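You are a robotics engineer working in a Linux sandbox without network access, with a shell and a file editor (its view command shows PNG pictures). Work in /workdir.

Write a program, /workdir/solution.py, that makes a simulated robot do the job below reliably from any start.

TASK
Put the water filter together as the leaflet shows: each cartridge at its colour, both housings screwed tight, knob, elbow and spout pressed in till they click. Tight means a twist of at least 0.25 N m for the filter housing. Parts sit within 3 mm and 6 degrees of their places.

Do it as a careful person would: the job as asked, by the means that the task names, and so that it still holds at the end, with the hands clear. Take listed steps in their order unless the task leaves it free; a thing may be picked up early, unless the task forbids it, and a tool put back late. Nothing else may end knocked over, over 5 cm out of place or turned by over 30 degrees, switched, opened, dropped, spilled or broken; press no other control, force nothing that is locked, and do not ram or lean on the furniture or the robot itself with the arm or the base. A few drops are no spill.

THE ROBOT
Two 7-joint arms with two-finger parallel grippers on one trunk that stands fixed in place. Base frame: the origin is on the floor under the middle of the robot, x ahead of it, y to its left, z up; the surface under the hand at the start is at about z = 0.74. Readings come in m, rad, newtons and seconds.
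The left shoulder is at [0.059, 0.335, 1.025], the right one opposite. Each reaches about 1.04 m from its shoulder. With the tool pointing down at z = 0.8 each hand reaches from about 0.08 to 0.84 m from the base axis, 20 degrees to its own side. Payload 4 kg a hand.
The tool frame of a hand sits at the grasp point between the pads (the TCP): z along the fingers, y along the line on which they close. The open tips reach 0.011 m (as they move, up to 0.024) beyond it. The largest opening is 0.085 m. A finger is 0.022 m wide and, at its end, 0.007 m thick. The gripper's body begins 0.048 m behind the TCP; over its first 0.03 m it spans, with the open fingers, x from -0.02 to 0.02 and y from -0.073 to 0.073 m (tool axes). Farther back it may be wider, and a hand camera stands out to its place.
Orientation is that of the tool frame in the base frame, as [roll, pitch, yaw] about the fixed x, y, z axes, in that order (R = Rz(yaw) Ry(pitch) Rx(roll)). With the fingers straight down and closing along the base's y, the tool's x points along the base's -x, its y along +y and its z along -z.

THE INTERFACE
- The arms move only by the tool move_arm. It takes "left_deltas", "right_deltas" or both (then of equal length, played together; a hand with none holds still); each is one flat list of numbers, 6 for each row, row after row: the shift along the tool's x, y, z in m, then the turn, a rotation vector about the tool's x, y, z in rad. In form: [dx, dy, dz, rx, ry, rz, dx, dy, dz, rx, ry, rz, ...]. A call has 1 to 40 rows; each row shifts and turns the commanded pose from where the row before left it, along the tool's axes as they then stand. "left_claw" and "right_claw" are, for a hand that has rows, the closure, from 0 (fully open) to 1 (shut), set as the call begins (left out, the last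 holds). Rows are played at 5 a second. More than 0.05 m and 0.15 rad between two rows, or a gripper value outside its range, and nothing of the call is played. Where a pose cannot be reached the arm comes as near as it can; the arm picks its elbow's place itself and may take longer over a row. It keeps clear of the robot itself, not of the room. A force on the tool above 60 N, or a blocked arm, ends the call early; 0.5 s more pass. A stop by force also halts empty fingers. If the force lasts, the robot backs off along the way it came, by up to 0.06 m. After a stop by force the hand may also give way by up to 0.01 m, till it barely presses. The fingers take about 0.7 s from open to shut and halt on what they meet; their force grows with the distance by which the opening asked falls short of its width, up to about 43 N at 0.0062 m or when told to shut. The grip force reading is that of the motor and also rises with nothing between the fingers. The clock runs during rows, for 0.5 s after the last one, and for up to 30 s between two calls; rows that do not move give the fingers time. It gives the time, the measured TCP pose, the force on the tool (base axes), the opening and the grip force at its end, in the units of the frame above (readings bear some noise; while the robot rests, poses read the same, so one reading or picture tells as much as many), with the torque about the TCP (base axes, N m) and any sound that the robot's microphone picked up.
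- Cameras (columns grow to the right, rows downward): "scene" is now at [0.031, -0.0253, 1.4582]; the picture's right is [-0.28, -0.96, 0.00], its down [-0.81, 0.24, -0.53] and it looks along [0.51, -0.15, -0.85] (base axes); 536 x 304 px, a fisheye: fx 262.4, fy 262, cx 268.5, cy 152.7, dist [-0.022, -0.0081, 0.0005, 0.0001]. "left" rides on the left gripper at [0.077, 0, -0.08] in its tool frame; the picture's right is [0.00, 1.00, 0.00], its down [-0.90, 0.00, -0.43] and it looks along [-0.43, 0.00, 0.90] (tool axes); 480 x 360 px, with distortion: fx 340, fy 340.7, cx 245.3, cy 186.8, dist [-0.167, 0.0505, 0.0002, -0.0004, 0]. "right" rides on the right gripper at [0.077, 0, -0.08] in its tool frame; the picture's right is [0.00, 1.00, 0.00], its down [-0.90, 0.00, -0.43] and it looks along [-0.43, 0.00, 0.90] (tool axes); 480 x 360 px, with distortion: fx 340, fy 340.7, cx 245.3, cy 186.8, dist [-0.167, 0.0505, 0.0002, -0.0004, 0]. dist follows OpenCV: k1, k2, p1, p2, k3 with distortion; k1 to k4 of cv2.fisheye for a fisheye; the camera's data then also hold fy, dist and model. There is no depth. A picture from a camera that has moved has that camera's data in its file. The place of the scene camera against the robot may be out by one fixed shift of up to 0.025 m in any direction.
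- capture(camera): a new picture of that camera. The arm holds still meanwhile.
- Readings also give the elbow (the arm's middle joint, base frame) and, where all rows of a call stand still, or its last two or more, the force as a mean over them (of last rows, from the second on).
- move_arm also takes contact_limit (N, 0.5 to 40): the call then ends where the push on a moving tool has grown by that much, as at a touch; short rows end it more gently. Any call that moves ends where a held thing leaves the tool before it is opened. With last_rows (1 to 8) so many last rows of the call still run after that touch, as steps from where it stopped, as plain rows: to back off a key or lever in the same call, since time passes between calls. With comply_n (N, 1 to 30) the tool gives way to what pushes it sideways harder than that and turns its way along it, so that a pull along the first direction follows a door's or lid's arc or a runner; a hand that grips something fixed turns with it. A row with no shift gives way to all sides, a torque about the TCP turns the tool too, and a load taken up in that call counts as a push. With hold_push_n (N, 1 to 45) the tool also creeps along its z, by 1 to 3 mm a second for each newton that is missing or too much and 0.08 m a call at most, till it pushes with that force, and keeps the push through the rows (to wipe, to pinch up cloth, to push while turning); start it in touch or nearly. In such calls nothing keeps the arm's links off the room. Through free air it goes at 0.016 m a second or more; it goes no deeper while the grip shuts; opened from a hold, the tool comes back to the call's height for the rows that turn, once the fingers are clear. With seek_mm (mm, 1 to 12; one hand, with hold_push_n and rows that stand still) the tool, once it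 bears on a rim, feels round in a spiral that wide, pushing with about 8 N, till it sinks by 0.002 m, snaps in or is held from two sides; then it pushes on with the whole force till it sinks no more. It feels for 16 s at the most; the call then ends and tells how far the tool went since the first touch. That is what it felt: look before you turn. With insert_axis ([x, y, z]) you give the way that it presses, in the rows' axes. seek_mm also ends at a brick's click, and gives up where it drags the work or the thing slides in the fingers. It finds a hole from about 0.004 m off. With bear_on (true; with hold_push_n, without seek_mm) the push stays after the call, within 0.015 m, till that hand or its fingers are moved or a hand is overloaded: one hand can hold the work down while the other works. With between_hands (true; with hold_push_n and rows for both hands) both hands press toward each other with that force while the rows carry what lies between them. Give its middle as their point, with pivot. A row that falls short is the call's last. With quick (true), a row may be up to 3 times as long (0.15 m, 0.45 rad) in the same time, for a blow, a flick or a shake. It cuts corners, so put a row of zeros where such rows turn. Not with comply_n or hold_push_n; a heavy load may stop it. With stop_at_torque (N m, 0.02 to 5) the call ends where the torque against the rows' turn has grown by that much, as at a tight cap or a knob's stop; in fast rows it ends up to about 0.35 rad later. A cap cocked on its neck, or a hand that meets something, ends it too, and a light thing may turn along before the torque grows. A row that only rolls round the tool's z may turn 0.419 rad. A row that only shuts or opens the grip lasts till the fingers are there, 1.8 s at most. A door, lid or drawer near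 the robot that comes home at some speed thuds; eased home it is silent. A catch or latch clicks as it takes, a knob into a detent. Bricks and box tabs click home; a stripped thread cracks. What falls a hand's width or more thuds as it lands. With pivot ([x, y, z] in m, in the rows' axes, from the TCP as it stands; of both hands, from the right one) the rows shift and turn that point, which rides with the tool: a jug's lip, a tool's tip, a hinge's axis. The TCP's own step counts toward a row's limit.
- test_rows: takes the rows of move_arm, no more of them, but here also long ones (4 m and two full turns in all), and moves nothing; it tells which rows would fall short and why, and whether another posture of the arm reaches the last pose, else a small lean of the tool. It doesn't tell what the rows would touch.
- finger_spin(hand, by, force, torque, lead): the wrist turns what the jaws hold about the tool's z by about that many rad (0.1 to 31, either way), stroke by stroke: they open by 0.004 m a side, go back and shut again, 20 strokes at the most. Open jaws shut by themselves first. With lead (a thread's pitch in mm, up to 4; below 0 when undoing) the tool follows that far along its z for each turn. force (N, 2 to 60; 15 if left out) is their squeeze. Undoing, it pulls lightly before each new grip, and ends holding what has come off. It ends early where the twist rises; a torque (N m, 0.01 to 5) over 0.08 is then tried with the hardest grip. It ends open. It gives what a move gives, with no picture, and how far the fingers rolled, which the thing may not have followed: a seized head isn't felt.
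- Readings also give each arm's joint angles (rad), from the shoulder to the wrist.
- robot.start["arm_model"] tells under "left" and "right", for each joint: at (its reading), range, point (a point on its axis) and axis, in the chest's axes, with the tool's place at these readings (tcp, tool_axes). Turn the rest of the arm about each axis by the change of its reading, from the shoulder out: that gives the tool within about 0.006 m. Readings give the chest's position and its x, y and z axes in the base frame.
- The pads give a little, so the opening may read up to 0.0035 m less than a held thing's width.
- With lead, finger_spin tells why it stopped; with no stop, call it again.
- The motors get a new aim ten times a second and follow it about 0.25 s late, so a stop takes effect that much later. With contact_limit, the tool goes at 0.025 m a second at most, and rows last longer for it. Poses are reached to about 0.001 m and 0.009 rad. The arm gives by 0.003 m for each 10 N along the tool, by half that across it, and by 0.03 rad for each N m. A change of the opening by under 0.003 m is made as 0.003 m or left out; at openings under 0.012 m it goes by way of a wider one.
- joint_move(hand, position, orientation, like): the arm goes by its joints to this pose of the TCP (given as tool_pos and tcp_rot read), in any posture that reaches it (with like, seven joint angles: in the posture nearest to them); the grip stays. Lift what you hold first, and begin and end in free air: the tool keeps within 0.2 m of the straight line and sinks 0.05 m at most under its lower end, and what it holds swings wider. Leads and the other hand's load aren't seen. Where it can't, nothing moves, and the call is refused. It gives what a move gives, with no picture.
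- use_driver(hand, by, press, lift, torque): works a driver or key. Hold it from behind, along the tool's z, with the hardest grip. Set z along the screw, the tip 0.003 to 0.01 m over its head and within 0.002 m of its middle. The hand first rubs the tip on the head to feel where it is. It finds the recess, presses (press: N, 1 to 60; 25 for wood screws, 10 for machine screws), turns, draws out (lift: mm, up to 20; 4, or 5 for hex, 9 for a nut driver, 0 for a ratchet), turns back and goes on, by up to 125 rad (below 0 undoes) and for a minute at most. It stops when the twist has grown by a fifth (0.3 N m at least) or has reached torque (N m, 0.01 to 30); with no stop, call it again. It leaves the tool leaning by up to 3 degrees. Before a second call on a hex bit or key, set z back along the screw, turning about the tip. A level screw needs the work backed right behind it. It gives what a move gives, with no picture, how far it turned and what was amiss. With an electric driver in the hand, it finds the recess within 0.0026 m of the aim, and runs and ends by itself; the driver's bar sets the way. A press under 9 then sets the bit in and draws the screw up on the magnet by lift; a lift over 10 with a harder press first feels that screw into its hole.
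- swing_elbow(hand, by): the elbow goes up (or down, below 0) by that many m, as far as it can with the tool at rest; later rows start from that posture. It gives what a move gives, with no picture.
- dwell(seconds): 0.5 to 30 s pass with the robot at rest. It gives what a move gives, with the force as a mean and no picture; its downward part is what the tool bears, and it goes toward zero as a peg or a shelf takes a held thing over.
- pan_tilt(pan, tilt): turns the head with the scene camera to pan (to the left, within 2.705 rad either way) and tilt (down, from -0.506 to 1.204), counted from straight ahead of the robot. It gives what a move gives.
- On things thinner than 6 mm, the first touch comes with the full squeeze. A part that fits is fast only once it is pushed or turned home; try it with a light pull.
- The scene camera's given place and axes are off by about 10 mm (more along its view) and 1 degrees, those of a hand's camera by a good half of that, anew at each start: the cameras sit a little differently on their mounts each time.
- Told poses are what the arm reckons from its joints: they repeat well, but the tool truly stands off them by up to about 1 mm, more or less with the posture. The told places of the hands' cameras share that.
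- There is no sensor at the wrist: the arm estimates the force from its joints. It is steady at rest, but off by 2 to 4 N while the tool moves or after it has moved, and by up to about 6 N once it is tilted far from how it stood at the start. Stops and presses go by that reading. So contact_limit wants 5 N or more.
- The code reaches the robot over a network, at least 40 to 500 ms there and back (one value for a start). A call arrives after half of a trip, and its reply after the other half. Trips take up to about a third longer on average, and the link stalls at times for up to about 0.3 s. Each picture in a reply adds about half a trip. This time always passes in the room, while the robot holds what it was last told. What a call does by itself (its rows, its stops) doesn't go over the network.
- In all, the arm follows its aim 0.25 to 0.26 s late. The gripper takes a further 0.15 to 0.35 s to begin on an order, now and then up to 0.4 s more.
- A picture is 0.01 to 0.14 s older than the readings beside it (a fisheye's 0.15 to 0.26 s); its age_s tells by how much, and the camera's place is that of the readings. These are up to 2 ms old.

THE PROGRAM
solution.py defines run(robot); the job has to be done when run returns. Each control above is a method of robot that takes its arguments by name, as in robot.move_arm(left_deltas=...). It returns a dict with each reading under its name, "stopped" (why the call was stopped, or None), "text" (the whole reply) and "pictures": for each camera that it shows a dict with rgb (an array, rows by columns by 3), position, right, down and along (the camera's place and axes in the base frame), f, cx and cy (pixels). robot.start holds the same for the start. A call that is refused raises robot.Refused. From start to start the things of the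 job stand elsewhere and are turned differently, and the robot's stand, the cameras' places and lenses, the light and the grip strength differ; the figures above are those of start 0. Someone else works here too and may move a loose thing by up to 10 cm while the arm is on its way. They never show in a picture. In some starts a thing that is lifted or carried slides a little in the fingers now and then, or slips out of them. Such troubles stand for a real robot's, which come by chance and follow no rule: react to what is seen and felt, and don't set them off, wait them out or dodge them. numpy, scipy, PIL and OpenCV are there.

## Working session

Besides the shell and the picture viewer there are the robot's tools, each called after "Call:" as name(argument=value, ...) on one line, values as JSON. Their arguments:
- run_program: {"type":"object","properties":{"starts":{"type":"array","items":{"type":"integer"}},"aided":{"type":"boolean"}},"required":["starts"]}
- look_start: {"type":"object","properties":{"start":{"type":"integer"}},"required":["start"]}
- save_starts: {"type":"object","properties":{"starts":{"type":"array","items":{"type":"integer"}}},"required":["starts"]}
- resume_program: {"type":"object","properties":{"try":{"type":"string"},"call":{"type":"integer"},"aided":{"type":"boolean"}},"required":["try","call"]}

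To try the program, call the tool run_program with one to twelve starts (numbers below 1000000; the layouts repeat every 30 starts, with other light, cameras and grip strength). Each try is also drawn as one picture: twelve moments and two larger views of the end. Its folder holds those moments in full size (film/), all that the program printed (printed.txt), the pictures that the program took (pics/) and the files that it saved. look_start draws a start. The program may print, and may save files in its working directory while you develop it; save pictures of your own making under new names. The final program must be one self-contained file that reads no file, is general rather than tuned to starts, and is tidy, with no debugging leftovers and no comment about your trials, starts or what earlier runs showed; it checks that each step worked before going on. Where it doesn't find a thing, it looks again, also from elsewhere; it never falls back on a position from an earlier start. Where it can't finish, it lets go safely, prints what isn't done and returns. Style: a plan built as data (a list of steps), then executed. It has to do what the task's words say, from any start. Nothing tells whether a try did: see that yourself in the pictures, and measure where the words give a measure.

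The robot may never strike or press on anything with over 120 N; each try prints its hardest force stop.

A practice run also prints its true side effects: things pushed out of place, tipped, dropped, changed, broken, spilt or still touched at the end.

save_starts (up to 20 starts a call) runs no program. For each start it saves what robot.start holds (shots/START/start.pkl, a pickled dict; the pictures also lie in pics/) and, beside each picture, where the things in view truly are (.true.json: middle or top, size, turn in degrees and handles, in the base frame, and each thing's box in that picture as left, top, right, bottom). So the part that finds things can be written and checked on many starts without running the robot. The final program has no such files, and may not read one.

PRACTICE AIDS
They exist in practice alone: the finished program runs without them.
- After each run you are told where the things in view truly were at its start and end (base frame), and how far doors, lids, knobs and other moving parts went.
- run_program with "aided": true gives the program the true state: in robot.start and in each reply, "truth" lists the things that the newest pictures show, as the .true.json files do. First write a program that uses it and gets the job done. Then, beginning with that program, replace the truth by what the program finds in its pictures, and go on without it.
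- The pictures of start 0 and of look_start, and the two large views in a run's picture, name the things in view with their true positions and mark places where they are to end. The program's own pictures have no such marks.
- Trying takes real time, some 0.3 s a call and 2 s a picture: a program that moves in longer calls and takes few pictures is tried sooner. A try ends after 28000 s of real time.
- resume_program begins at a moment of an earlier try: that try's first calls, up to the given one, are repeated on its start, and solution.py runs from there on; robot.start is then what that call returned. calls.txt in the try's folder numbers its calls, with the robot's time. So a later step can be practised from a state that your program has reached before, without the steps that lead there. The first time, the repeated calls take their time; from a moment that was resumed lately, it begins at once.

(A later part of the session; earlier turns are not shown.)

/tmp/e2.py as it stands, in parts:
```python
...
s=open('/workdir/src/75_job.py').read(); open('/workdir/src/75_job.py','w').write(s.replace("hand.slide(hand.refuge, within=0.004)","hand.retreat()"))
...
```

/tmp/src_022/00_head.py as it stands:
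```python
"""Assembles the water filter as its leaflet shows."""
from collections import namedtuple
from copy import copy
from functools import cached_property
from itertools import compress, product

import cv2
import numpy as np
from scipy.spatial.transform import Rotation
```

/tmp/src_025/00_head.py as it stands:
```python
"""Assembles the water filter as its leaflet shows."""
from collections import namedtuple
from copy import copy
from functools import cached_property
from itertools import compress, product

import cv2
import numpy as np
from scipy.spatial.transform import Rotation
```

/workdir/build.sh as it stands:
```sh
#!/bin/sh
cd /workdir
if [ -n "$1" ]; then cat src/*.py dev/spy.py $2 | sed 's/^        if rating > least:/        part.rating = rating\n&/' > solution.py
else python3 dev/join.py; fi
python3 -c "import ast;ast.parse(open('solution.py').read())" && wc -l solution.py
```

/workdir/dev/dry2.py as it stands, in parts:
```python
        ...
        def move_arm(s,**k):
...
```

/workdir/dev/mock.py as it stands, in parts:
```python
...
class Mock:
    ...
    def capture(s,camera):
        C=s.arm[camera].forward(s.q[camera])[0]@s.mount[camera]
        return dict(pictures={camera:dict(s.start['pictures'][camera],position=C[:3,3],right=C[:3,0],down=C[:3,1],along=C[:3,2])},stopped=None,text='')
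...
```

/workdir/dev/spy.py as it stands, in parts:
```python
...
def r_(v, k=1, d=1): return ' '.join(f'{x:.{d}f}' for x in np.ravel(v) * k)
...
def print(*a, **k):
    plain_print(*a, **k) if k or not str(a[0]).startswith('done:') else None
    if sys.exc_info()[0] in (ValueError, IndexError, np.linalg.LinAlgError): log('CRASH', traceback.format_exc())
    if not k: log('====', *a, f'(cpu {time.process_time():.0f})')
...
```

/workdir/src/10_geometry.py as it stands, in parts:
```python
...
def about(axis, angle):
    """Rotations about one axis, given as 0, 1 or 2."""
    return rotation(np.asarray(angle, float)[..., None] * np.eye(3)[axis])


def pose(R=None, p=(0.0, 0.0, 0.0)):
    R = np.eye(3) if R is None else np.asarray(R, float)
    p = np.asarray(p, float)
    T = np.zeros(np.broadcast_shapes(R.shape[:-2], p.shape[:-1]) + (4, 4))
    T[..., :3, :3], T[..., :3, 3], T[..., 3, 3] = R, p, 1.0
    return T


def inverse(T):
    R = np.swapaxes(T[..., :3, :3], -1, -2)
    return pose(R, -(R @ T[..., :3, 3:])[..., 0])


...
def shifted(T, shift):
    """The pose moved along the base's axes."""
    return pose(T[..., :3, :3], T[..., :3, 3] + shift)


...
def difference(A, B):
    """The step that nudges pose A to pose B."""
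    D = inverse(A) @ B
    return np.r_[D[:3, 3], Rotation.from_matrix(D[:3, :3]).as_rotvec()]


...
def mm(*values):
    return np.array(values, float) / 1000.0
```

```bash
cd /workdir && cat > dev/probe1.py <<'EOF'
# ---- probe: when does the spout turn?
def tp(r, side):
    return pose(Rotation.from_euler("xyz", r[side + "_tcp_rot"]).as_matrix(), r[side + "_tool_pos"])
class P:
    def __init__(s, robot):
        s.robot = robot; s.r = dict(robot.start); s.side = min(("left", "right"), key=lambda k: s.r[k + "_tool_pos"][2]); s.base = None
    @property
    def T(s): return tp(s.r, s.side)
    @property
    def F(s): return np.array(s.r[s.side + "_wrist_force"])
    def rows(s, rows, claw=None, **o):
        if claw is not None: o[s.side + "_claw"] = claw
        r = s.robot.move_arm(**{s.side + "_deltas": np.ravel(rows).tolist()}, **o); s.r.update(r); return r
    def look(s, tag):
        t = {x["name"]: x for x in s.robot.capture(camera=s.side).get("truth") or []}
        sp, b = t.get("swan neck spout"), t.get("filter base")
        s.base = b or s.base; s.sp = sp
        f = s.F @ s.T[:3, :3]
        print(tag, "sp", sp and (sp["yaw"], sp["tilt"], sp["centre"]), "base", b and (b["yaw"], b["centre"][:2]), "F", s.F.round(0), "Ft", f.round(0), "z %.4f w %.4f" % (s.T[2, 3], s.r[s.side + "_gripper_width"]), s.r.get("heard") or "", s.r.get("stopped") or "")
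    def axis(s):
        B = pose(about(2, np.radians(s.base["yaw"])), s.base["centre"]); return B @ pose(p=mm(105, 20, 0))
    def turn(s, angle, **o):
        A = s.axis(); n = int(abs(angle) / 0.05) + 1
        return s.rows([difference(s.T, A @ pose(about(2, angle / n)) @ inverse(A) @ s.T)] * n, **o)
def run(robot):
    p = P(robot); print(p.side, "tool z", p.T[:3, 2].round(2), "y", p.T[:3, 1].round(2))
    p.look("before"); idle = p.F
    p.rows(np.zeros(6), 1.0); p.look("shut")
    p.rows(np.r_[0.00013 * ((p.F - idle) * (1, 1, 0)) @ p.T[:3, :3], 0, 0, 0]); p.look("give")
    p.turn(0.04); p.look("turn")
    aim = p.T
    for k in range(20):
        load = p.F - idle
        shift = np.r_[0.0001 * load[:2], -0.0015]
        r = p.rows(np.r_[shift @ aim[:3, :3], 0, 0, 0]); aim = shifted(aim, shift)
        p.look("push%d" % k)
        if "snap" in str(r.get("heard")) or load[2] > 50: break
    p.rows(np.r_[difference(aim, p.T)[:3], 0, 0, 0]); p.look("eased")
    p.rows(np.zeros(6), 0.72); p.look("open")
    p.rows(np.zeros(6), 1.0); p.look("shut2")
    t0 = p.r[p.side + "_ft_torque"]
    p.turn(0.1, stop_at_torque=0.3); p.look("turn2"); print(t0, p.r[p.side + "_ft_torque"])
    p.rows(np.zeros(6), 0.72); p.look("open2")
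EOF
cat src/00_head.py src/10_geometry.py dev/probe1.py > solution.py && python3 -c "import solution"
```

```text
(no output)
```

Call:
resume_program(try="026_start318", call=669, aided=true)

```text
start 318: the program ran to its end; ended at 1423 s after 41 calls; force stops 0; side effects: none; picture: runs/028_start318/film.png
truly, at the start (base frame, m): sealing ring middle [0.749, -0.265, 0.761], turned 90.0 degrees; pleated cartridge middle [0.61, -0.218, 0.798], turned -122.0 degrees; centring ring middle [0.783, -0.118, 0.756], turned -90.0 degrees; sealing ring middle [0.749, -0.18, 0.761], turned 90.0 degrees; resin cartridge middle [0.681, -0.293, 0.798], turned 130.0 degrees; centring ring middle [0.562, -0.313, 0.755], turned -109.0 degrees; filter housing middle [0.574, 0.165, 0.808], turned 90.0 degrees; filter housing middle [0.574, 0.25, 0.808], turned 90.0 degrees; swan neck spout middle [0.674, 0.2, 0.817], turned 90.0 degrees; inlet elbow middle [0.816, 0.2, 0.752], turned -21.0 degrees; valve knob middle [0.73, 0.251, 0.762], turned -77.0 degrees; water filter leaflet middle [0.398, -0.026, 0.873], turned 92.0 degrees; teal t-shirt middle [0.543, -0.478, 0.776], its own corners (two of the hem, then the upper outer ends) [[0.539, -0.399, 0.745], [0.547, -0.471, 0.745], [0.445, -0.527, 0.745], [0.62, -0.423, 0.745]], the middle of its top edge [0.52, -0.562, 0.749], 21% lying open; ironing tray middle [0.534, -0.475, 0.755], turned 180.0 degrees; filter base middle [0.639, -0.01, 0.784], turned 90.0 degrees; filter parts board middle [0.659, -0.01, 0.754], turned 90.0 degrees
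truly, at the end (base frame, m): sealing ring middle [0.627, -0.053, 0.786], turned 100.0 degrees; pleated cartridge middle [0.627, -0.053, 0.844], turned -139.0 degrees; sealing ring middle [0.628, 0.036, 0.786], turned 114.0 degrees; resin cartridge middle [0.628, 0.037, 0.844], turned 123.0 degrees; filter housing middle [0.627, -0.054, 0.844], turned 63.0 degrees; filter housing middle [0.628, 0.036, 0.844], turned 132.0 degrees; swan neck spout middle [0.623, 0.118, 0.85], turned 84.0 degrees; inlet elbow middle [0.627, -0.122, 0.808], turned 92.0 degrees; valve knob middle [0.669, 0.096, 0.8], turned -58.0 degrees; filter base middle [0.64, -0.009, 0.784], turned 89.0 degrees; filter parts board middle [0.66, -0.01, 0.754], turned 90.0 degrees; water filter leaflet middle [0.398, -0.026, 0.873], turned 92.0 degrees; toothbrush parts board middle [0.444, -0.16, 0.589], turned 90.0 degrees; linen board middle [0.439, 0.38, 0.582], turned 90.0 degrees
24, 0.117, 0.851]) base (89.0, [0.64, -0.009]) F [-1. -1.  2.] Ft [-1. -1. -2.] z 0.8441 w 0.0082  
turn sp (84.0, 0, [0.623, 0.117, 0.851]) base (89.0, [0.64, -0.009]) F [ 3. -1.  2.] Ft [-3. -0.  0.] z 0.8442 w 0.0082  
push0 sp (84.0, 0, [0.623, 0.117, 0.851]) base (89.0, [0.64, -0.009]) F [ 2. -1.  3.] Ft [-4. -1. -1.] z 0.8441 w 0.0082  
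push1 sp (84.0, 0, [0.623, 0.118, 0.851]) base (89.0, [0.64, -0.009]) F [ 1. -2.  6.] Ft [-5. -1. -3.] z 0.8440 w 0.0082  
push2 sp (84.0, 0, [0.623, 0.118, 0.851]) base (89.0, [0.64, -0.009]) F [ 1. -2.  7.] Ft [-6. -2. -4.] z 0.8440 w 0.0082  
push3 sp (84.0, 0, [0.623, 0.118, 0.851]) base (89.0, [0.64, -0.009]) F [ 1. -2.  8.] Ft [-6. -1. -6.] z 0.8439 w 0.0082  
push4 sp (84.0, 0, [0.623, 0.118, 0.851]) base (89.0, [0.64, -0.009]) F [-0. -2. 11.] Ft [-7. -2. -8.] z 0.8438 w 0.0082  
push5 sp (84.0, 0, [0.623, 0.118, 0.851]) base (89.0, [0.64, -0.009]) F [-1. -2. 12.] Ft [-8. -3. -9.] z 0.8438 w 0.0082  
push6 sp (84.0, 0, [0.623, 0.118, 0.851]) base (89.0, [0.64, -0.009]) F [ 0. -2. 14.] Ft [-10.  -2. -10.] z 0.8438 w 0.0082  
push7 sp (84.0, 0, [0.623, 0.118, 0.851]) base (89.0, [0.64, -0.009]) F [ 0. -2. 16.] Ft [-10.  -2. -11.] z 0.8437 w 0.0082  
push8 sp (84.0, 0, [0.623, 0.118, 0.851]) base (89.0, [0.64, -0.009]) F [-1. -3. 18.] Ft [-11.  -3. -14.] z 0.8437 w 0.0082  
push9 sp (84.0, 0, [0.623, 0.118, 0.851]) base (89.0, [0.64, -0.009]) F [-2. -4. 19.] Ft [-12.  -4. -15.] z 0.8437 w 0.0082  
push10 sp (84.0, 0, [0.623, 0.118, 0.851]) base (89.0, [0.64, -0.009]) F [-2. -4. 22.] Ft [-13.  -4. -17.] z 0.8436 w 0.0082  
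push11 sp (84.0, 0, [0.623, 0.118, 0.85]) base (89.0, [0.64, -0.009]) F [-2. -4. 22.] Ft [-14.  -4. -17.] z 0.8427 w 0.0082 snap 
eased sp (84.0, 0, [0.623, 0.118, 0.85]) base (89.0, [0.64, -0.009]) F [ 3. -1.  2.] Ft [-4. -0.  0.] z 0.8428 w 0.0082 snap 
open sp (84.0, 0, [0.623, 0.118, 0.85]) base (89.0, [0.64, -0.009]) F [ 1. -2. -2.] Ft [ 0. -1.  2.] z 0.8415 w 0.0245 snap 
shut2 sp (84.0, 0, [0.623, 0.118, 0.85]) base (89.0, [0.64, -0.009]) F [ 0. -3. -1.] Ft [-0. -3.  1.] z 0.8426 w 0.0082 snap 
turn2 sp (84.0, 0, [0.623, 0.118, 0.85]) base (89.0, [0.64, -0.009]) F [ 1. -1. -2.] Ft [ 0. -0.  2.] z 0.8426 w 0.0082 snap stopped in row 3 (right hand): the torque grew by the amount asked; the commanded pose is now the measured one
[0.31, -0.14, 0.19] [0.22, 0.08, -0.03]
open2 sp (84.0, 0, [0.623, 0.118, 0.85]) base (89.0, [0.64, -0.009]) F [ 2. -1. -3.] Ft [ 0. -0.  3.] z 0.8425 w 0.0245 snap
```

```bash
cd /workdir && head -8 runs/028_start318/printed.txt | cut -c1-200
```

```text
right tool z [ 0.62 -0.19 -0.76] y [ 0.29  0.96 -0.  ]
before sp (82.0, 0, [0.624, 0.118, 0.851]) base (89.0, [0.64, -0.009]) F [ 1. -2.  0.] Ft [-1. -1.  1.] z 0.8429 w 0.0231  
shut sp (82.0, 0, [0.624, 0.117, 0.851]) base (89.0, [0.64, -0.009]) F [-1. -1.  2.] Ft [-1. -1. -2.] z 0.8442 w 0.0082  
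give sp (82.0, 0, [0.624, 0.117, 0.851]) base (89.0, [0.64, -0.009]) F [-1. -1.  2.] Ft [-1. -1. -2.] z 0.8441 w 0.0082  
turn sp (84.0, 0, [0.623, 0.117, 0.851]) base (89.0, [0.64, -0.009]) F [ 3. -1.  2.] Ft [-3. -0.  0.] z 0.8442 w 0.0082  
push0 sp (84.0, 0, [0.623, 0.117, 0.851]) base (89.0, [0.64, -0.009]) F [ 2. -1.  3.] Ft [-4. -1. -1.] z 0.8441 w 0.0082  
push1 sp (84.0, 0, [0.623, 0.118, 0.851]) base (89.0, [0.64, -0.009]) F [ 1. -2.  6.] Ft [-5. -1. -3.] z 0.8440 w 0.0082  
push2 sp (84.0, 0, [0.623, 0.118, 0.851]) base (89.0, [0.64, -0.009]) F [ 1. -2.  7.] Ft [-6. -2. -4.] z 0.8440 w 0.0082  
```

```bash
cd /workdir && ./build.sh && cmp solution.py /tmp/solution_026.py && echo restored; cat dev/c29.py dev/c30.py; ls runs/026_start318/pics | tail -30 | grep png | tr '\n' ' '; cat src/57_scene.py
```

```text
2313 solution.py
restored
from rl import *
def load_view(d,name,cor):
    j=json.load(open(f'{d}/pics/{name}.json')); j['rgb']=cv2.imread(f'{d}/pics/{name}.png')[...,::-1]
    cam=Camera(j); cam.correction=cor[name.split('_')[1]]; v=View(cam,j,post(0,0,0,1,1,BLACK)); v.raw=j['rgb']; v.number=name; return v
if __name__=='__main__':
    R=Run('027:318'); d='/workdir/runs/026_start318'; ims=[]
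    for n in '697_left 701_left 703_left 706_left 717_right 718_left 742_right 743_left'.split():
        v=load_view(d,n,R.scene['cor']); im=cv2.resize(v.raw[...,::-1],(400,300)); cv2.putText(im,n,(4,16),0,.5,(0,255,255),1); ims.append(im); print(n,(place(inverse(R.scene['B']),v.eye)*1000).round())
    grid(ims,4)
from c29 import *
R=Run('027:318'); d='/workdir/runs/026_start318'; cor=R.scene['cor']
mount={r['side']:inverse(r['tool'])@r['told'] for r in R.views.values()}
S=Scene(np.random.default_rng(0)); S.base.T,S.board.T,S.leaflet.T,S.tray.T=(R.scene[k] for k in 'BDLY')
shape=[f for f in R.follows if f['kind']=='filter base'][-1]['shape']; S.base.kind.shape=Solids(shape)
part=next(p for p in S.parts if p.kind is SPOUT); S.parts=[part]; ims=[]
for names,widths in ((('717_right','718_left'),(.0173,.035)),(('742_right','743_left'),(.023,.035))):
    V=[load_view(d,n,cor) for n in names]
    hands=[i for v,w in zip(V,widths) for i in hand_solids(v.told@inverse(mount[v.number.split('_')[1]]),w)]
    for v in V: v.hands=[i for i in hands if np.linalg.norm(i[0][:3,3]-v.told[:3,3])>.045]
    V=S.track_base(V,mm(*OUTLET,46)+SPOUT.heart[2]*UP); seat=S.base.T@pose(p=mm(*OUTLET,46))
    for use in (V,V[:1],V[1:]):
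        part.T=seat; sh=S.track(part,use,SEATED); D=inverse(seat)@part.T
        print([v.number for v in use],'share %.2f'%sh,'yaw %.1f'%np.degrees(np.arctan2(D[1,0],D[0,0])),'p',(D[:3,3]*1000).round(1),'tilt',np.degrees(D[:2,2]).round(1),'base yaw %.1f'%np.degrees(np.arctan2(S.base.T[1,0],S.base.T[0,0])))
        if len(use)==2: ims+=[crop(v,SPOUT,part.T,S.solids(part,S.tray)) for v in V]
grid(ims,4)
680_left.png 685_right.png 687_right.png 693_right.png 694_left.png 696_right.png 697_left.png 701_left.png 703_left.png 706_left.png 717_right.png 718_left.png 722_right.png 742_right.png 743_left.png # ---------------------------------------------------------------- what is known of the scene

class Body:
    """One thing, with its pose once it has been found."""

    def __init__(self, kind):
        self.kind, self.T, self.fast = kind, None, False
        self.last_seen = self.rest = None
        self.hunted = self.swivelled = False

    @property
    def middle(self):
        return place(self.T, self.kind.middle)

    def lose(self):
        if self.T is not None:
            self.T, self.last_seen, self.hunted = None, self.middle, False

    def turn_over(self):
        self.T = nudged(self.T, (0, 0, 0, np.pi, 0, 0), self.kind.middle)

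    def solids(self):
        return [] if self.T is None else self.kind.shape.at(self.T)


def best_views(views, point, most=6):
    return sorted((view for view in views if view.shows(point)), key=lambda view: np.linalg.norm(view.eye - point))[:most]


def socket_on_top(T, views):
    """Whether a knob at this pose shows its dark socket in what is taken for its top, or none in its foot."""
    votes = 0.0
    for view, (height, outward) in product(views, ((0.0, -1), (0.019, 1))):
        centre = place(T, height * UP)
        facing = outward * T[:3, 2] @ unit(view.eye - centre)
        circles = view.project(centre + mm(2.5, 7.5)[:, None, None] * (T @ SPINS)[:, :3, 0])
        if facing > 0.3 and view.shows(centre) and np.mean(sample(1.0 * (view.maps[BLUE] > 0), circles)[1]) > 0.8:
            inner, outer = sample(view.rgb, circles)[..., 2]
            votes += facing * outward * (1 if inner.min() < 0.55 * np.median(outer) else -1)
    return votes > 0


class Scene:
    """The things on the table, and how they are found in views."""

    def __init__(self, chance):
        self.chance = chance
        self.base, self.board, self.leaflet, self.tray = map(Body, (copy(BASE), BOARD, LEAFLET, TRAY))
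        self.parts = [Body(kind) for kind in (RESIN, SPOUT, SEAL, SEAL, PLEATED, HOUSING, HOUSING, KNOB, ELBOW,
                                              CENTRER, CENTRER)]

    def solids(self, *without):
        table = block((250, -1500, -200), (1500, 1500, 0), TABLE, 0, pose(p=TABLE_HEIGHT * UP))
        bodies = [self.base, self.board, self.leaflet, self.tray] + self.parts
        return table + [item for body in bodies if body not in without for item in body.solids()]

    def join(self, part, seat):
        """Makes a part one with the base."""
        self.parts.remove(part)
        self.base.kind.shape = Solids(self.base.kind.shape.items + part.kind.shape.at(seat))

    def on_base(self, part):
        return np.all(np.abs(place(inverse(self.base.T), part.middle) - mm(0, 0, 140)) < mm(135, 50, 100))

    def move_base(self, T):
        """Puts the base at this pose, with what lies on it."""
        for part in [part for part in self.parts if part.T is not None and self.on_base(part)]:
            part.T = T @ inverse(self.base.T) @ part.T
        self.base.T = T

    def find_base(self, views):
        """Searches the views for the base, round where it was."""
        guess = nudged(self.base.T, self.chance.normal(size=(6000, 6)) * mm(60, 60, 0, 0, 0, 300))
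        guess = pose(frame(UP, guess[:, :3, 0]), guess[:, :3, 3])
        others = self.solids(self.base, self.tray)
        fit = max((Fit(self.base.kind, T, views, others, np.multiply(SLIDING, 5), (9, 6, 4, 3, 2))
                   for T in search(BASE, Evidence(views, []), guess, None, self.chance)[0]), key=lambda fit: fit.share)
        if fit.share > 0.45:
            self.move_base(fit.T)
        return fit.share > 0.45

    def track_base(self, views, point):
        """Follows the base, which may slide on its board; a point of it matters most.

        The arms reckon their places a little differently, so the base is put where the first view has it, and the
        other views are set right by what they show of it. Returns the views that show it.
        """
        base, others, shown = self.base, self.solids(self.base, self.tray), []
        level = pose(frame(UP, base.T[:3, 0]), np.r_[base.T[:2, 3], TABLE_HEIGHT])
        for view in views:
            fit = follow(base.kind, level, [view], others, SLIDING, self.chance)
            if fit.share < 0.6:
                wider = follow(base.kind, level, [view], others, np.multiply(SLIDING, 5), self.chance)
                fit = wider if wider.share > fit.share + 0.1 else fit
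            if fit.share > (0.45 if fit.found > 150 else 0.65) and fit.found > 20:
                T = self.anchor(view, fit.T, point)
                if shown:
                    view.told = base.T @ inverse(T) @ view.told
                else:
                    self.move_base(T)
                shown.append(view)
        return shown

    def anchor(self, view, T, point):
        """The base's pose that best fits what a view shows of it round this point."""
        items, piece = self.base.kind.shape.items, copy(self.base.kind)
        gaps = np.array([Solids([item]).distance(point[None], 1.0)[0] for item in items])
        for radius in gaps.min() + mm(80, 35):
            piece.shape, piece.middle = Solids(compress(items, gaps < radius)), point
            others = self.solids(self.base, self.tray) + list(compress(self.base.kind.shape.at(T), gaps >= radius))
            fit = Fit(piece, T, [view], others, (0.001,) * 3 + (0.002,) * 3, (3, 2, 2))
            T = fit.T if fit.found > 20 else T
        return T

    def track(self, part, views, spread, axes=None, elsewhere=()):
        """Follows a part that is expected within spread of where it was, or elsewhere; tells how well it fits, or 0."""
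        others = self.solids(part, self.tray)
        fit = max((follow(part.kind, T, views, others, spread, self.chance, axes) for T in (part.T, *elsewhere)),
                  key=lambda fit: fit.share)
        if fit.share < 0.5:
            wider = follow(part.kind, part.T, views, others, np.multiply(spread, 3), self.chance, axes)
            fit = wider if wider.share > fit.share + 0.1 else fit
        if fit.share < 0.3 or fit.latest < 0.2:
            return 0.0
        part.T = fit.T
        return fit.share

    def fit_in_port(self, part, seat, views, least):
        """Fits a part's turn more closely, taking its stem to stand in the port at this seat, if that fits so well."""
        fit = max((Fit(part.kind, seat @ pose(about(2, turn), 0.001 * UP), views, self.solids(part, self.tray), IN_PORT)
                   for turn in np.linspace(-0.3, 0.3, 7)), key=lambda fit: fit.share)
        if fit.share > least:
            part.T = fit.T

    def find_station(self, views):
        """Finds the base and the board under it, and with them the errors of the cameras' mounts."""
        evidence = Evidence(views, [])
        guess = guesses(BASE, evidence, mm(300, -550, 780), mm(1000, 550, 800), self.chance)
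        for T in search(BASE, evidence, guess, None, self.chance, slack=0.008)[0][:3]:
            for view in views:
                view.camera.correction = np.eye(4)
            base, board, share = calibrate(views, T, T, (16, 14, 12, 10, 8, 6, 4, 3, 2, 2))
            if share > 0.6:
                self.base.T, self.board.T = base, board
                return True
        return False

    def keep_out(self):
        """The space over the board, into which nothing that stands beside it can reach."""
        return Solids(block((-300, -160, -100), (300, 120, 300), WOOD, 0, self.board.T))

    def find_leaflet(self, views):
        """Looks for the leaflet's print behind the board."""
        guess = nudged(self.board.T @ pose(p=mm(0, 160, 0)), self.chance.normal(size=(5000, 6)) * mm(40, 25, 0, 0, 0, 60))
        T, score = search(LEAFLET, Evidence(views, self.board.solids()), guess, self.keep_out(), self.chance)
        self.leaflet.T = T[0]
        return score[0] > 0.25

    def find_tray(self, views):
        """Looks for the tray of cloth beside either end of the board."""
        spots = self.chance.uniform(mm(415, -250, 0), mm(600, 250, 0), (6000, 3))
        spots[::2, 0] *= -1
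        guess = self.board.T @ pose(about(2, self.chance.normal(size=len(spots)) * 0.1), spots)
        evidence = Evidence(views, self.board.solids() + self.leaflet.solids())
        T, _ = search(TRAY, evidence, guess, self.keep_out(), self.chance)
        fits = [Fit(TRAY, t, views, self.solids(self.tray), (0.02, 0.02, 1e-4, 1e-4, 1e-4, 0.1), (14, 10, 7, 5, 3, 2))
                for t in T]
        self.tray.T = max(fits, key=lambda fit: fit.found * (clearance(TRAY, fit.T, self.keep_out()) > 0)).T

    def resting(self, kind, low, high, ground):
        """Poses of a part that lies or stands anywhere in a region; one with a stem stands only in a stand or a port."""
        x, y = np.meshgrid(*(np.arange(a, b, 0.006) for a, b in zip(low[:2], high[:2])))
        eye = (low + high) / 2 + 30 * UP
        rays = unit(np.c_[x.ravel(), y.ravel(), np.full(x.size, TABLE_HEIGHT)] - eye)
        spots = eye + rays * ground.cast(eye, rays)[0].clip(0, 31)[:, None]
        R = any_turns(len(spots), self.chance) @ about(0, self.chance.choice([-0.5, 0.5], len(spots)) * np.pi)
        lying = pose(R, spots + kind.shape.size[:, 0].max() * UP - R @ kind.middle)
        if kind.stem:
            spots = np.repeat(np.r_[apply(self.board.T, mm(*((*xy, 14) for xy in STANDS))),
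                                    apply(self.base.T, mm((*INLET, 46), (*OUTLET, 46)))], 200, axis=0)
        return np.r_[lying, pose(any_turns(len(spots), self.chance), spots)]

    def fit(self, part, T, views):
        """Fits a part freely and then, if it seems to stand upright or to lie flat, settled on what is under it."""
        kind, others = part.kind, self.solids(part, self.tray)
        free = max((Fit(kind, T, views, others, ADRIFT, reaches) for reaches in (NEAR, FAR)), key=lambda fit: fit.share)
        z = free.T[:3, 2]
        if kind.stem and abs(z[2]) < 0.3:
            R = frame(z * (1, 1, 0), np.cross(UP, z)) @ about(2, [kind.droop, np.pi - kind.droop])
        elif not kind.stem and (abs(z[2]) > 0.97 or kind is KNOB):
            R = frame(np.sign(z[2]) * UP, free.T[:3, 0])[None]
        else:
            return free
        T, ground = pose(R, place(free.T, kind.middle) - R @ kind.middle + 0.006 * UP), Solids(others)
        for _ in range(3):
            T = shifted(T, -clearance(kind, T, ground)[:, None] * UP)
        settled = max((Fit(kind, t, views, others, RESTING, (3, 2, 2)) for t in T), key=lambda fit: fit.share)
        return settled if settled.share > 0.85 * free.share else free

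    def review(self, views, point):
        """Fits the loose parts round a point anew, as they may have been brushed."""
        for part in self.parts:
            if part.T is not None and np.linalg.norm(part.middle - point) < 0.15 and not self.on_base(part):
                showing = best_views(views, part.middle)
                fit = self.fit(part, part.T, showing) if len(showing) > 1 else None
                if fit and fit.share > 0.6:
                    part.T = fit.T

    def find_all(self, parts, views):
        """Searches the views for some parts; those that show most clearly come first, and explain what they hide."""
        board, table = apply(self.board.T, mm(*oblong(450, 330, 0))), mm((280, -800, 0), (1050, 800, 0))
        for (least, corners), part in product([(0.45, board), (0.3, board), (0.4, table), (0.2, board)], parts):
            if part.T is None:
                self.find(part, views, least, corners)

    def find(self, part, views, least, corners):
        """Searches the views for a part, between the corners of a region; tells whether it rates at least so well."""
        kind = part.kind
        low, high = np.r_[corners.min(axis=0)[:2], TABLE_HEIGHT], np.r_[corners.max(axis=0)[:2], TABLE_HEIGHT + 0.11]
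        known = [body for body in self.parts + [self.leaflet] if body is not part]
        evidence = Evidence(views, self.base.solids()[1:] + [item for body in known for item in body.solids()])
        ground = Solids(self.solids(part, self.tray))
        guess = np.r_[guesses(kind, evidence, low, high, self.chance), self.resting(kind, low, high, ground)]
        found, score = search(kind, evidence, guess, ground, self.chance)
        best, rating = None, 0.0
        for T in found[score > score[0] - 0.2]:
            showing = best_views(views, place(T, kind.heart))
            turned = nudged(T, (0, 0, 0, np.pi, 0, 0), kind.middle if kind is not HOUSING else kind.heart)
            for fit in (self.fit(part, t, showing) for t in ([T, turned] if kind.round else [T])):
                amiss = max(abs(clearance(kind, fit.T, ground)) - 0.003, 0)
                merit = fit.share * evidence.agreement(kind, fit.T[None], 0.002)[0] - 30 * amiss
                if merit > rating:
                    best, rating = fit, merit
        if rating > least:
            part.T = best.T
            if kind in (SEAL, CENTRER, KNOB) and part.T[2, 2] < 0:
                part.turn_over()
            if kind is KNOB and socket_on_top(part.T, views):
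                part.turn_over()
        return rating > least
```

```bash
cd /workdir && cat src/50_view.py; sed -n 1,187p src/70_lookout.py
```

```text
# ---------------------------------------------------------------- pictures

FINEST = 0.0004
# A weighting of red, green and blue that is higher on each colour than on what lies around it.
EDGE_CUES = {BLUE: (-1.0, 0.0, 1.0), ORANGE: (1.0, 0.0, -1.0), RED: (1.0, -1.0, 0.0), WOOD: (1.0, 0.0, -1.0),
             DARK: (-0.33, -0.34, -0.33), BLACK: (-0.33, -0.34, -0.33), WHITE: (0.33, 0.34, 0.33),
             MAT: (-1.0, 0.2, 0.3)}
NO_CONTRAST = {BLUE: (), ORANGE: (WOOD, RED), RED: (ORANGE,), WOOD: (ORANGE, RED), DARK: (BLACK, PLEATS, STEEL),
               BLACK: (DARK, PLEATS, STEEL), WHITE: (TABLE, STEEL), MAT: (DARK, BLACK, BLUE, PLEATS, STEEL)}


def sample(image, pixels):
    """The image's values at pixels (n, m, 2), interpolated."""
    return cv2.remap(image, pixels.astype(np.float32), None, cv2.INTER_LINEAR, borderMode=cv2.BORDER_REPLICATE)


class Camera:
    """A lens, and the error of its mount as far as it has been measured."""

    def __init__(self, picture):
        self.focal = np.array([picture["f"], picture["fy"]])
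        self.centre = np.array([picture["cx"], picture["cy"]])
        self.dist, self.fisheye = np.array(picture["dist"], float), picture["model"] == "fisheye"
        self.shape = picture["rgb"].shape[:2]
        self.correction = np.eye(4)

    def project(self, p):
        """Pixels of points in the camera's frame; those out of its field land far outside."""
        z = np.maximum(p[..., 2], 1e-4)
        x, y = p[..., 0] / z, p[..., 1] / z
        r2 = x * x + y * y
        if self.fisheye:
            r = np.sqrt(r2) + 1e-9
            t = np.arctan(r)
            gain = t * np.polyval(np.r_[self.dist[::-1], 1.0], t * t) / r
            x, y = x * gain, y * gain
        else:
            k1, k2, p1, p2, k3 = self.dist
            r2 = np.minimum(r2, 1.6)
            gain = 1 + r2 * (k1 + r2 * (k2 + r2 * k3))
            x, y = (x * gain + 2 * p1 * x * y + p2 * (r2 + 2 * x * x),
                    y * gain + 2 * p2 * x * y + p1 * (r2 + 2 * y * y))
        pixels = np.stack([x, y], axis=-1) * self.focal + self.centre
        return np.where(p[..., 2:] > 0.01, np.clip(pixels, -2000, 2000), -2000.0)

    def rays(self, pixels):
        K = np.array([[self.focal[0], 0, self.centre[0]], [0, self.focal[1], self.centre[1]], [0, 0, 1]])
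        undistort = cv2.fisheye.undistortPoints if self.fisheye else cv2.undistortPoints
        flat = undistort(np.asarray(pixels, float).reshape(-1, 1, 2), K, self.dist)[:, 0]
        return unit(np.c_[flat, np.ones(len(flat))])

    def inside(self, pixels, border=0):
        return np.all((pixels >= border) & (pixels <= np.array(self.shape[::-1]) - 1 - border), axis=-1)


class View:
    """One picture, with the place that it was taken from and the hands that may hide part of it, but for its own camera."""

    def __init__(self, camera, picture, hands=()):
        self.camera = camera
        self.hands = [item for item in hands if np.linalg.norm(item[0][:3, 3] - picture["position"]) > 0.045]
        axes = np.column_stack([picture["right"], picture["down"], picture["along"]])
        self.told = pose(Rotation.from_matrix(axes).as_matrix(), picture["position"])
        self.rgb = cv2.GaussianBlur(picture["rgb"].astype(np.float32), (0, 0), 0.6)

    @cached_property
    def maps(self):
        """For each colour, how many pixels deep in it each pixel lies; under BORDER, minus the way to a border."""
        grey = self.rgb.mean(axis=2)
        plain = np.ptp(self.rgb, axis=2) < 0.3 * grey + 5
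        rgb = self.rgb / self.rgb[plain & (grey >= np.percentile(grey[plain], 70))].mean(axis=0)
        light = rgb.mean(axis=2)
        r, g, b = np.moveaxis(rgb / (3 * light[..., None] + 0.1), 2, 0)
        plain = (r - b < 0.09) & (b - r < 0.07)
        span = int(np.clip(0.03 * self.camera.focal[0] / (self.eye[2] - TABLE_HEIGHT), 15, 60)) | 1
        around = cv2.medianBlur(np.clip(160 * light[::4, ::4], 1, 255).astype(np.uint8), span) / 160
        contrast = light / cv2.resize(around, light.shape[::-1])
        grain = cv2.blur(np.abs(light - cv2.blur(light, (5, 5))), (7, 7)) / (light + 0.1)
        grainy = grain > 1.2 * np.median(grain) + 0.008
        smooth = np.clip(200 * np.sqrt(cv2.GaussianBlur(rgb, (0, 0), 0.8)), 0, 255).astype(np.uint8)
        masks = {BLUE: (b - r > 0.09) & (b - g > 0.05), ORANGE: (r - b > 0.22) & (g - b > 0.07),
                 RED: (r - g > 0.13) & (g - b < 0.085), CLOTH: (g - r > 0.13) & (b - g < 0.05),
                 WOOD: (r - b > 0.055) & (r - b < 0.24), TABLE: np.abs(r - b) < 0.055,
                 DARK: plain & (contrast < 0.83) & (light < 0.6), WHITE: plain & (contrast > 1.12) & (light > 0.7),
                 BLACK: plain & (light < 0.93 * cv2.morphologyEx(light, cv2.MORPH_CLOSE, np.ones((7, 7)))),
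                 PLEATS: plain & (grainy | (contrast < 0.88)), STEEL: plain & (grainy | (np.abs(contrast - 1) > 0.12)),
                 BORDER: cv2.Canny(smooth, 10, 22, L2gradient=True) > 0}
        maps = np.zeros((BORDER + 1,) + light.shape, np.int8)
        for colour, mask in masks.items():
            within, without = (cv2.distanceTransform(m.astype(np.uint8), cv2.DIST_L2, 3) for m in (mask, ~mask))
            maps[colour] = np.clip(np.rint(within - without), -127, 127)
        return maps

    def shows(self, point):
        """Whether a point lies in the picture and is not hidden by a hand."""
        pixel = self.project(point)
        return bool(self.camera.inside(pixel, 8)) and not self.fingers[int(pixel[1]), int(pixel[0])]

    @cached_property
    def fingers(self):
        return self.cover(self.hands)

    def cover(self, solids):
        """The pixels that these solids take up."""
        mask, things = np.zeros(self.camera.shape, np.uint8), Solids(solids)
        a = np.arange(12) * np.pi / 6
        drum = np.array([(np.cos(t), np.sin(t), z) for t in a for z in (-1, 0, 1)])
        crate = np.array(list(product((-1, -0.5, 0, 0.5, 1), repeat=3)))
        for T, half, box, colour in zip(things.T, things.half, things.box, things.colour):
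            pixels = self.project(apply(T, (crate if box else drum) * (half + 0.001)))
            pixels = pixels[self.camera.inside(pixels, -300)]
            if len(pixels) > 2 and colour != GLASS:
                cv2.fillConvexPoly(mask, cv2.convexHull(np.rint(pixels).astype(np.int32)), 1)
        return mask > 0

    @property
    def pose(self):
        return self.told @ self.camera.correction

    @property
    def eye(self):
        return self.pose[:3, 3]

    def project(self, points):
        return self.camera.project((points - self.eye) @ self.pose[:3, :3])

    def rays(self, pixels):
        return self.camera.rays(pixels) @ self.pose[:3, :3].T

    def edges(self, shape, T, others):
        """The visible colour borders of a shape at T: points (own frame), pixels, outward normals, solids."""
        eye = self.eye
        pixel = np.linalg.norm(T[:3, 3] - eye) / self.camera.focal[0]
        own, tangents, solid = shape.outline(place(inverse(T), eye), max(4 * pixel, 0.0015))
        keep = self.camera.inside(self.project(apply(T, own)), 4)
        own, tangents, solid = own[keep], tangents[keep] @ T[:3, :3].T, solid[keep]
        if not len(own):
            return own, own[:, :2], own[:, :2], solid
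        points, colour = apply(T, own), shape.colour[solid]
        middle = points.mean(axis=0)
        around = Solids(others + self.hands).along(eye, 1.5 * middle - 0.5 * eye, np.ptp(points, axis=0).max())
        world = Solids(shape.at(T) + around)
        rays, depth = unit(points - eye), np.linalg.norm(points - eye, axis=1)
        side = np.cross(tangents, rays)
        keep = (world.cast(eye, rays, 0.0003)[0] > depth) & (np.linalg.norm(side, axis=1) > 0.25)
        side = unit(side)
        plus, minus = (world.cast(eye, unit(rays + s * side / self.camera.focal[0]))[1] for s in (1.3, -1.3))
        keep &= ((plus == colour) != (minus == colour)) | (colour == GLASS)
        beyond = np.where(plus == colour, minus, plus)
        keep &= np.array([b not in NO_CONTRAST.get(c, ()) for c, b in zip(colour, beyond)])
        pixels = self.project(points)
        outward = self.project(points + 1e-4 * side * np.where(plus == colour, -1, 1)[:, None]) - pixels
        normals = unit(self.project(points + 1e-4 * tangents) - pixels) @ np.array([[0, 1], [-1, 0]])
        normals *= np.sign(np.sum(normals * outward, axis=1))[:, None]
        return own[keep], pixels[keep], normals[keep], solid[keep]

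    def nearest_steps(self, pixels, normals, colours, reach):
        """For each edge point, how far along its normal the picture steps in colour, and how strongly."""
        offsets = np.arange(-reach - 1.5, reach + 1.51, 0.5)
        line = pixels[:, None] + offsets[:, None] * normals[:, None]
        along = normals[:, None, ::-1] * [1, -1]
        profile = sum(sample(self.rgb, line + s * along) for s in (-1, 0, 1)) / 3
        fall = profile[:, :-4] - profile[:, 4:]
        cues = np.array([EDGE_CUES.get(c, (0, 0, 0)) for c in colours], float)
        signed = np.einsum("nmc,nc->nm", fall, cues)
        strength = np.where(cues.any(axis=1)[:, None], signed, np.linalg.norm(fall, axis=2) / 1.7)
        before, here, after, offsets = strength[:, :-2], strength[:, 1:-1], strength[:, 2:], offsets[3:-3]
        peaks = np.where((here >= before) & (here > after), np.maximum(here, 0), 0)
        best = np.argmax(np.sqrt(peaks) * np.exp(-0.5 * (offsets / reach) ** 2), axis=1)
        a, b, c, peak = (v[np.arange(len(best)), best] for v in (before, here, after, peaks))
        return offsets[best] + np.clip(0.25 * (a - c) / np.minimum(a - 2 * b + c, -1e-6), -0.25, 0.25), peak


class Match:
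    """A shape's edges in one view, each paired with the colour step that lies nearest in the picture.

    Distances count in pixels or, close to the camera, in units of the shapes' finest detail.
    """

    def __init__(self, view, shape, T, others, reach):
        self.view = view
        self.points, pixels, self.normals, self.solid = view.edges(shape, T, others)
        self.colours = shape.colour[self.solid]
        depth = np.linalg.norm(apply(T, self.points) - view.eye, axis=1, keepdims=True)
        stride = np.maximum(FINEST * view.camera.focal[0] / depth, 1.0)
        self.offsets = strength = np.zeros(0)
        if len(pixels):
            self.offsets, strength = view.nearest_steps(pixels, self.normals * stride, self.colours, reach)
        self.targets = pixels + self.offsets[:, None] * self.normals * stride
        self.normals /= stride
        self.sure = np.clip((strength - 3.0) / 9.0, 0.0, 1.0)
        self.trust = np.where(np.isin(self.colours, (GLASS, PLEATS, STEEL)), 0.4, 1.0)
        self.weights = self.sure * self.trust * min(1.0, 6.0 / np.sqrt(len(pixels) + 1))

    def residuals(self, T, camera_pose=None):
        camera_pose = self.view.pose if camera_pose is None else camera_pose
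        pixels = self.view.camera.project(apply(inverse(camera_pose) @ T, self.points))
        return np.sum((pixels - self.targets) * self.normals, axis=1)


def least_squares(residuals, weights, x, spread, tolerance, rounds=4):
    """Robust fit of the numbers x, which are expected within spread of zero; tolerance in pixels."""
    x, spread = np.array(x, float), np.asarray(spread, float)
    r = residuals(x)
    J = np.column_stack([(residuals(x + 1e-5 * e) - r) / 1e-5 for e in np.eye(len(x))])
    start = x.copy()
    for _ in range(rounds):
        now = r + J @ (x - start)
        w = weights / (1 + (now / tolerance) ** 2) ** 2 / 0.5 ** 2
        x -= np.linalg.solve(J.T @ (J * w[:, None]) + np.diag(spread ** -2.0), J.T @ (w * now) + x / spread ** 2)
    return x


# ---------------------------------------------------------------- going places and looking

LEEWAY = mm((0, 0, 0), (-50, 0, 0), (-100, 0, 0), (0, 50, 0), (0, -50, 0), (0, 0, 40), (-60, 0, 40), (50, 0, 0),
            (-150, 0, 40))
DOME = np.array([distance * np.array([np.cos(up) * np.cos(around), np.cos(up) * np.sin(around), np.sin(up)])
                 for distance in (0.21, 0.28) for up in np.radians([25, 40, 55, 72])
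                 for around in np.arange(16) * np.pi / 8])

# Pairs of a target and an eye for the left hand's camera; the right one's are their mirror images.
OVERVIEW = mm(((680, 50, 750), (480, 180, 1170)), ((740, 280, 750), (600, 180, 1150)), ((520, 300, 750), (520, 440, 1170)))
OUTSKIRTS = mm(((480, 620, 750), (460, 540, 1150)), ((720, 620, 750), (560, 420, 1130)),
               ((880, 500, 750), (620, 480, 1130)), ((940, 180, 750), (660, 220, 1130)))


class Lookout:
    """The two hands, as they move about over the scene and take pictures of it."""

    def __init__(self, robot):
        readings = dict(robot.start)
        self.robot, self.chance = robot, np.random.default_rng(0)
        self.hands = [Hand(robot, side, readings) for side in ("left", "right")]
        self.scene = Scene(self.chance)
        self.unseen, self.base_lost = [], False

    def other(self, hand):
        return self.hands[1 - self.hands.index(hand)]

    def fixtures(self, *without):
        return Solids(TRUNK + self.unseen + self.scene.solids(*without))

    def obstacles(self, hand, more=()):
        return Solids(self.fixtures(hand.part).items + self.other(hand).solids() + list(more))

    def keep_above(self, height):
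        """Sets the height under which things may stand that have not been found."""
        self.unseen = block((200, -900, 0), (1300, 900, 1000 * height), TABLE, 0) if height else []

    def travel(self, hand, way):
        """Takes a hand to the first of some poses, in a posture from which it can go on through the rest."""
        cost, q, _, _ = hand.postures(np.array([way]))
        q = hand.arm.solve(way[0], q[0, 0]) if np.isfinite(cost[0]) else None
        if q is None:
            raise NoWay(f"the {hand.side} hand does not reach that far")
        known = TRUNK + self.scene.solids(hand.part) + self.other(hand).solids()
        route, hand.refuge = hand.route(q, [Solids(group) for group in (known, self.unseen) if group], self.chance), None
        for q in route:
            hand.swing(q)
        hand.refuge, hand.idle = hand.T, hand.force

    def park(self, hand, first=True):
        """Takes a hand out of the way, after the other one if that hems it in."""
        spot = mm(400, 480 * hand.outward, 1130)
        if np.linalg.norm(hand.T[:3, 3] - spot) > 0.02:
            T = pose(frame(-UP, (1, 0, 0)), spot) @ SPINS
            try:
                self.travel(hand, [T[hand.postures(T[:, None])[0].argmin()]])
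            except NoWay:
                if not first:
                    raise
                self.park(self.other(hand), False)
                self.park(hand, False)

    def view(self, hand):
        picture = self.robot.capture(camera=hand.side)["pictures"][hand.side]
        return View(hand.camera, picture, hand.solids() + self.other(hand).solids())

    def aim_camera(self, hand, target, eyes, costs, keep_clear=()):
        """Takes a hand's camera to the best of some places, facing the target; tells whether there was one."""
        rolls = SPINS[::2]
        T = (pose(frame(target - eyes), eyes)[:, None] @ rolls @ inverse(hand.mount)).reshape(-1, 4, 4)
        cost = hand.rate([T], hand.balls(), self.obstacles(hand, keep_clear), 0.015) + np.repeat(costs, len(rolls))
        wrists = backed(T, hand.arm.hand)[:, :3, 3]
        apart = hand.outward * (wrists[:, 1] - backed(self.other(hand).T, hand.arm.hand)[1, 3])
        cost += np.where(apart > 0.08, 10 * np.maximum(0.22 - apart, 0), np.inf)
        for _ in range(3):
            best = cost.argmin()
            if not np.isfinite(cost[best]):
                break
            try:
                self.travel(hand, [T[best]])
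                return True
            except NoWay:
                cost[np.linalg.norm(wrists - wrists[best], axis=1) < 0.12] = np.inf
        return False

    def tour(self, hand, stops):
        """The views from about these pairs of a target and an eye."""
        return [self.view(hand) for target, eye in stops
                if self.aim_camera(hand, target, eye + LEEWAY, 5 * np.linalg.norm(LEEWAY, axis=1))]

    def watch(self, hand, points, eyes_so_far, keep_clear=(), scale=1.0):
        """Takes a camera to where it sees some points freely, and from another side than the other eyes did."""
        target = np.mean(points, axis=0)
        spots = (np.array(points)[:, None] + 0.015 * np.r_[np.eye(3), -np.eye(3)[:2]]).reshape(-1, 3)
        eyes, things = target + scale * DOME, Solids(self.scene.solids())
        hands = Solids(self.other(hand).solids() + list(keep_clear))
        costs = 3 * np.linalg.norm(DOME, axis=1) + 0.5 * unit(DOME)[:, 2]
        for k, eye in enumerate(eyes):
            rays, reach = unit(spots - eye), np.linalg.norm(spots - eye, axis=1)
            costs[k] += 3 * np.mean((things.cast(eye, rays)[0] < reach - 0.04) | (hands.cast(eye, rays)[0] < reach))
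        for eye in eyes_so_far:
            costs += 1.5 * (unit(DOME) @ unit(eye - target)) ** 2
        return self.aim_camera(hand, target, eyes, costs, keep_clear)

    def wide_views(self, aside, stops=OVERVIEW):
        stops = stops + aside * self.chance.normal(size=stops.shape) * (1, 1, 0)
        return [view for hand in self.hands for view in self.tour(hand, stops * (1, hand.outward, 1))]

    def close_views(self):
        """Views of both ends of the board, and of the base."""
        views, board = [], self.scene.board.T
        for hand in self.hands:
            side, middle = np.array([1, hand.outward, 1]), board[:3, 3]
            far, near = apply(board, mm((230, -130, 10), (230, 80, 10)) * (np.sign(board[1, 0]) * hand.outward, 1, 1))
            stops = [(far, far + mm(-100, 80, 320) * side), (near, near + mm(40, -100, 320) * side)]
            stops += [(middle + mm(0, 30, 50) * side, middle + eye * side)
                      for eye in mm((0, -80, 270), (-80, 80, 270), (30, 150, 260))]
            views += self.tour(hand, stops)
            self.park(hand)
        return views

    def survey(self):
        """Finds the station, what stands round it and the loose parts."""
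        scene = self.scene
        for hand in self.hands:
            if hand.T[2, 3] < 1.06:
                hand.slide(shifted(hand.T, (1.07 - hand.T[2, 3]) * UP))
        self.keep_above(1.012)
        for aside in (0.0, 0.04, 0.08):
            views = self.wide_views(aside)
            if scene.find_station(views) and scene.find_leaflet(views):
                break
        else:
            raise Mishap("the filter's base and its leaflet were not found")
        self.keep_above(0.905)
        views += self.close_views()
        scene.base.T, scene.board.T, _ = calibrate(views, scene.base.T, scene.board.T, (4, 3, 2, 2))
        scene.find_tray(views)
        scene.find_all(scene.parts, views)
        self.keep_above(None)

    def views_round(self, point, count):
        """Views of a point from several sides."""
        views = []
        for hand in sorted(self.hands, key=lambda hand: -hand.outward * point[1]):
            self.park(self.other(hand))
            while len(views) < count and self.watch(hand, [point], [view.eye for view in views], scale=1.35):
                views.append(self.view(hand))
            if views:
                break
        return views

    def find_base(self):
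        """Looks for the base again after it has been moved."""
        self.keep_above(0.93)
        for hand in self.hands:
            self.park(hand)
        views = self.wide_views(0.02)
        self.keep_above(None)
        if not self.scene.find_base(views):
            raise Mishap("the base was not found")
        self.base_lost = False

    def find_lost(self, needed):
        """Looks for the parts whose places are not known: round where each was last seen, and then all over.

        Only for a part of the needed kind is a search that failed made again.
        """
        scene = self.scene
        for part in [part for part in scene.parts if part.T is None and (part.kind is needed or not part.hunted)]:
            part.hunted = True
            self.keep_above(0.86)
            views, near = [], part.last_seen
            if near is not None:
                near, part.last_seen = np.r_[near[:2], TABLE_HEIGHT + 0.03], None
                views = self.views_round(near, 3)
                scene.review(views, near)
            if not (views and scene.find(part, views, 0.3, near + mm((130,) * 3, (-130,) * 3))):
                for hand in self.hands:
                    self.park(hand)
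                views += self.wide_views(0.03, np.r_[OVERVIEW, OUTSKIRTS]) + self.close_views()
                scene.find_all([other for other in scene.parts if other.T is None], views)
            self.keep_above(None)
        if all(part.T is None for part in scene.parts if part.kind is needed):
            raise Mishap(f"the {needed.name} was not found")
```

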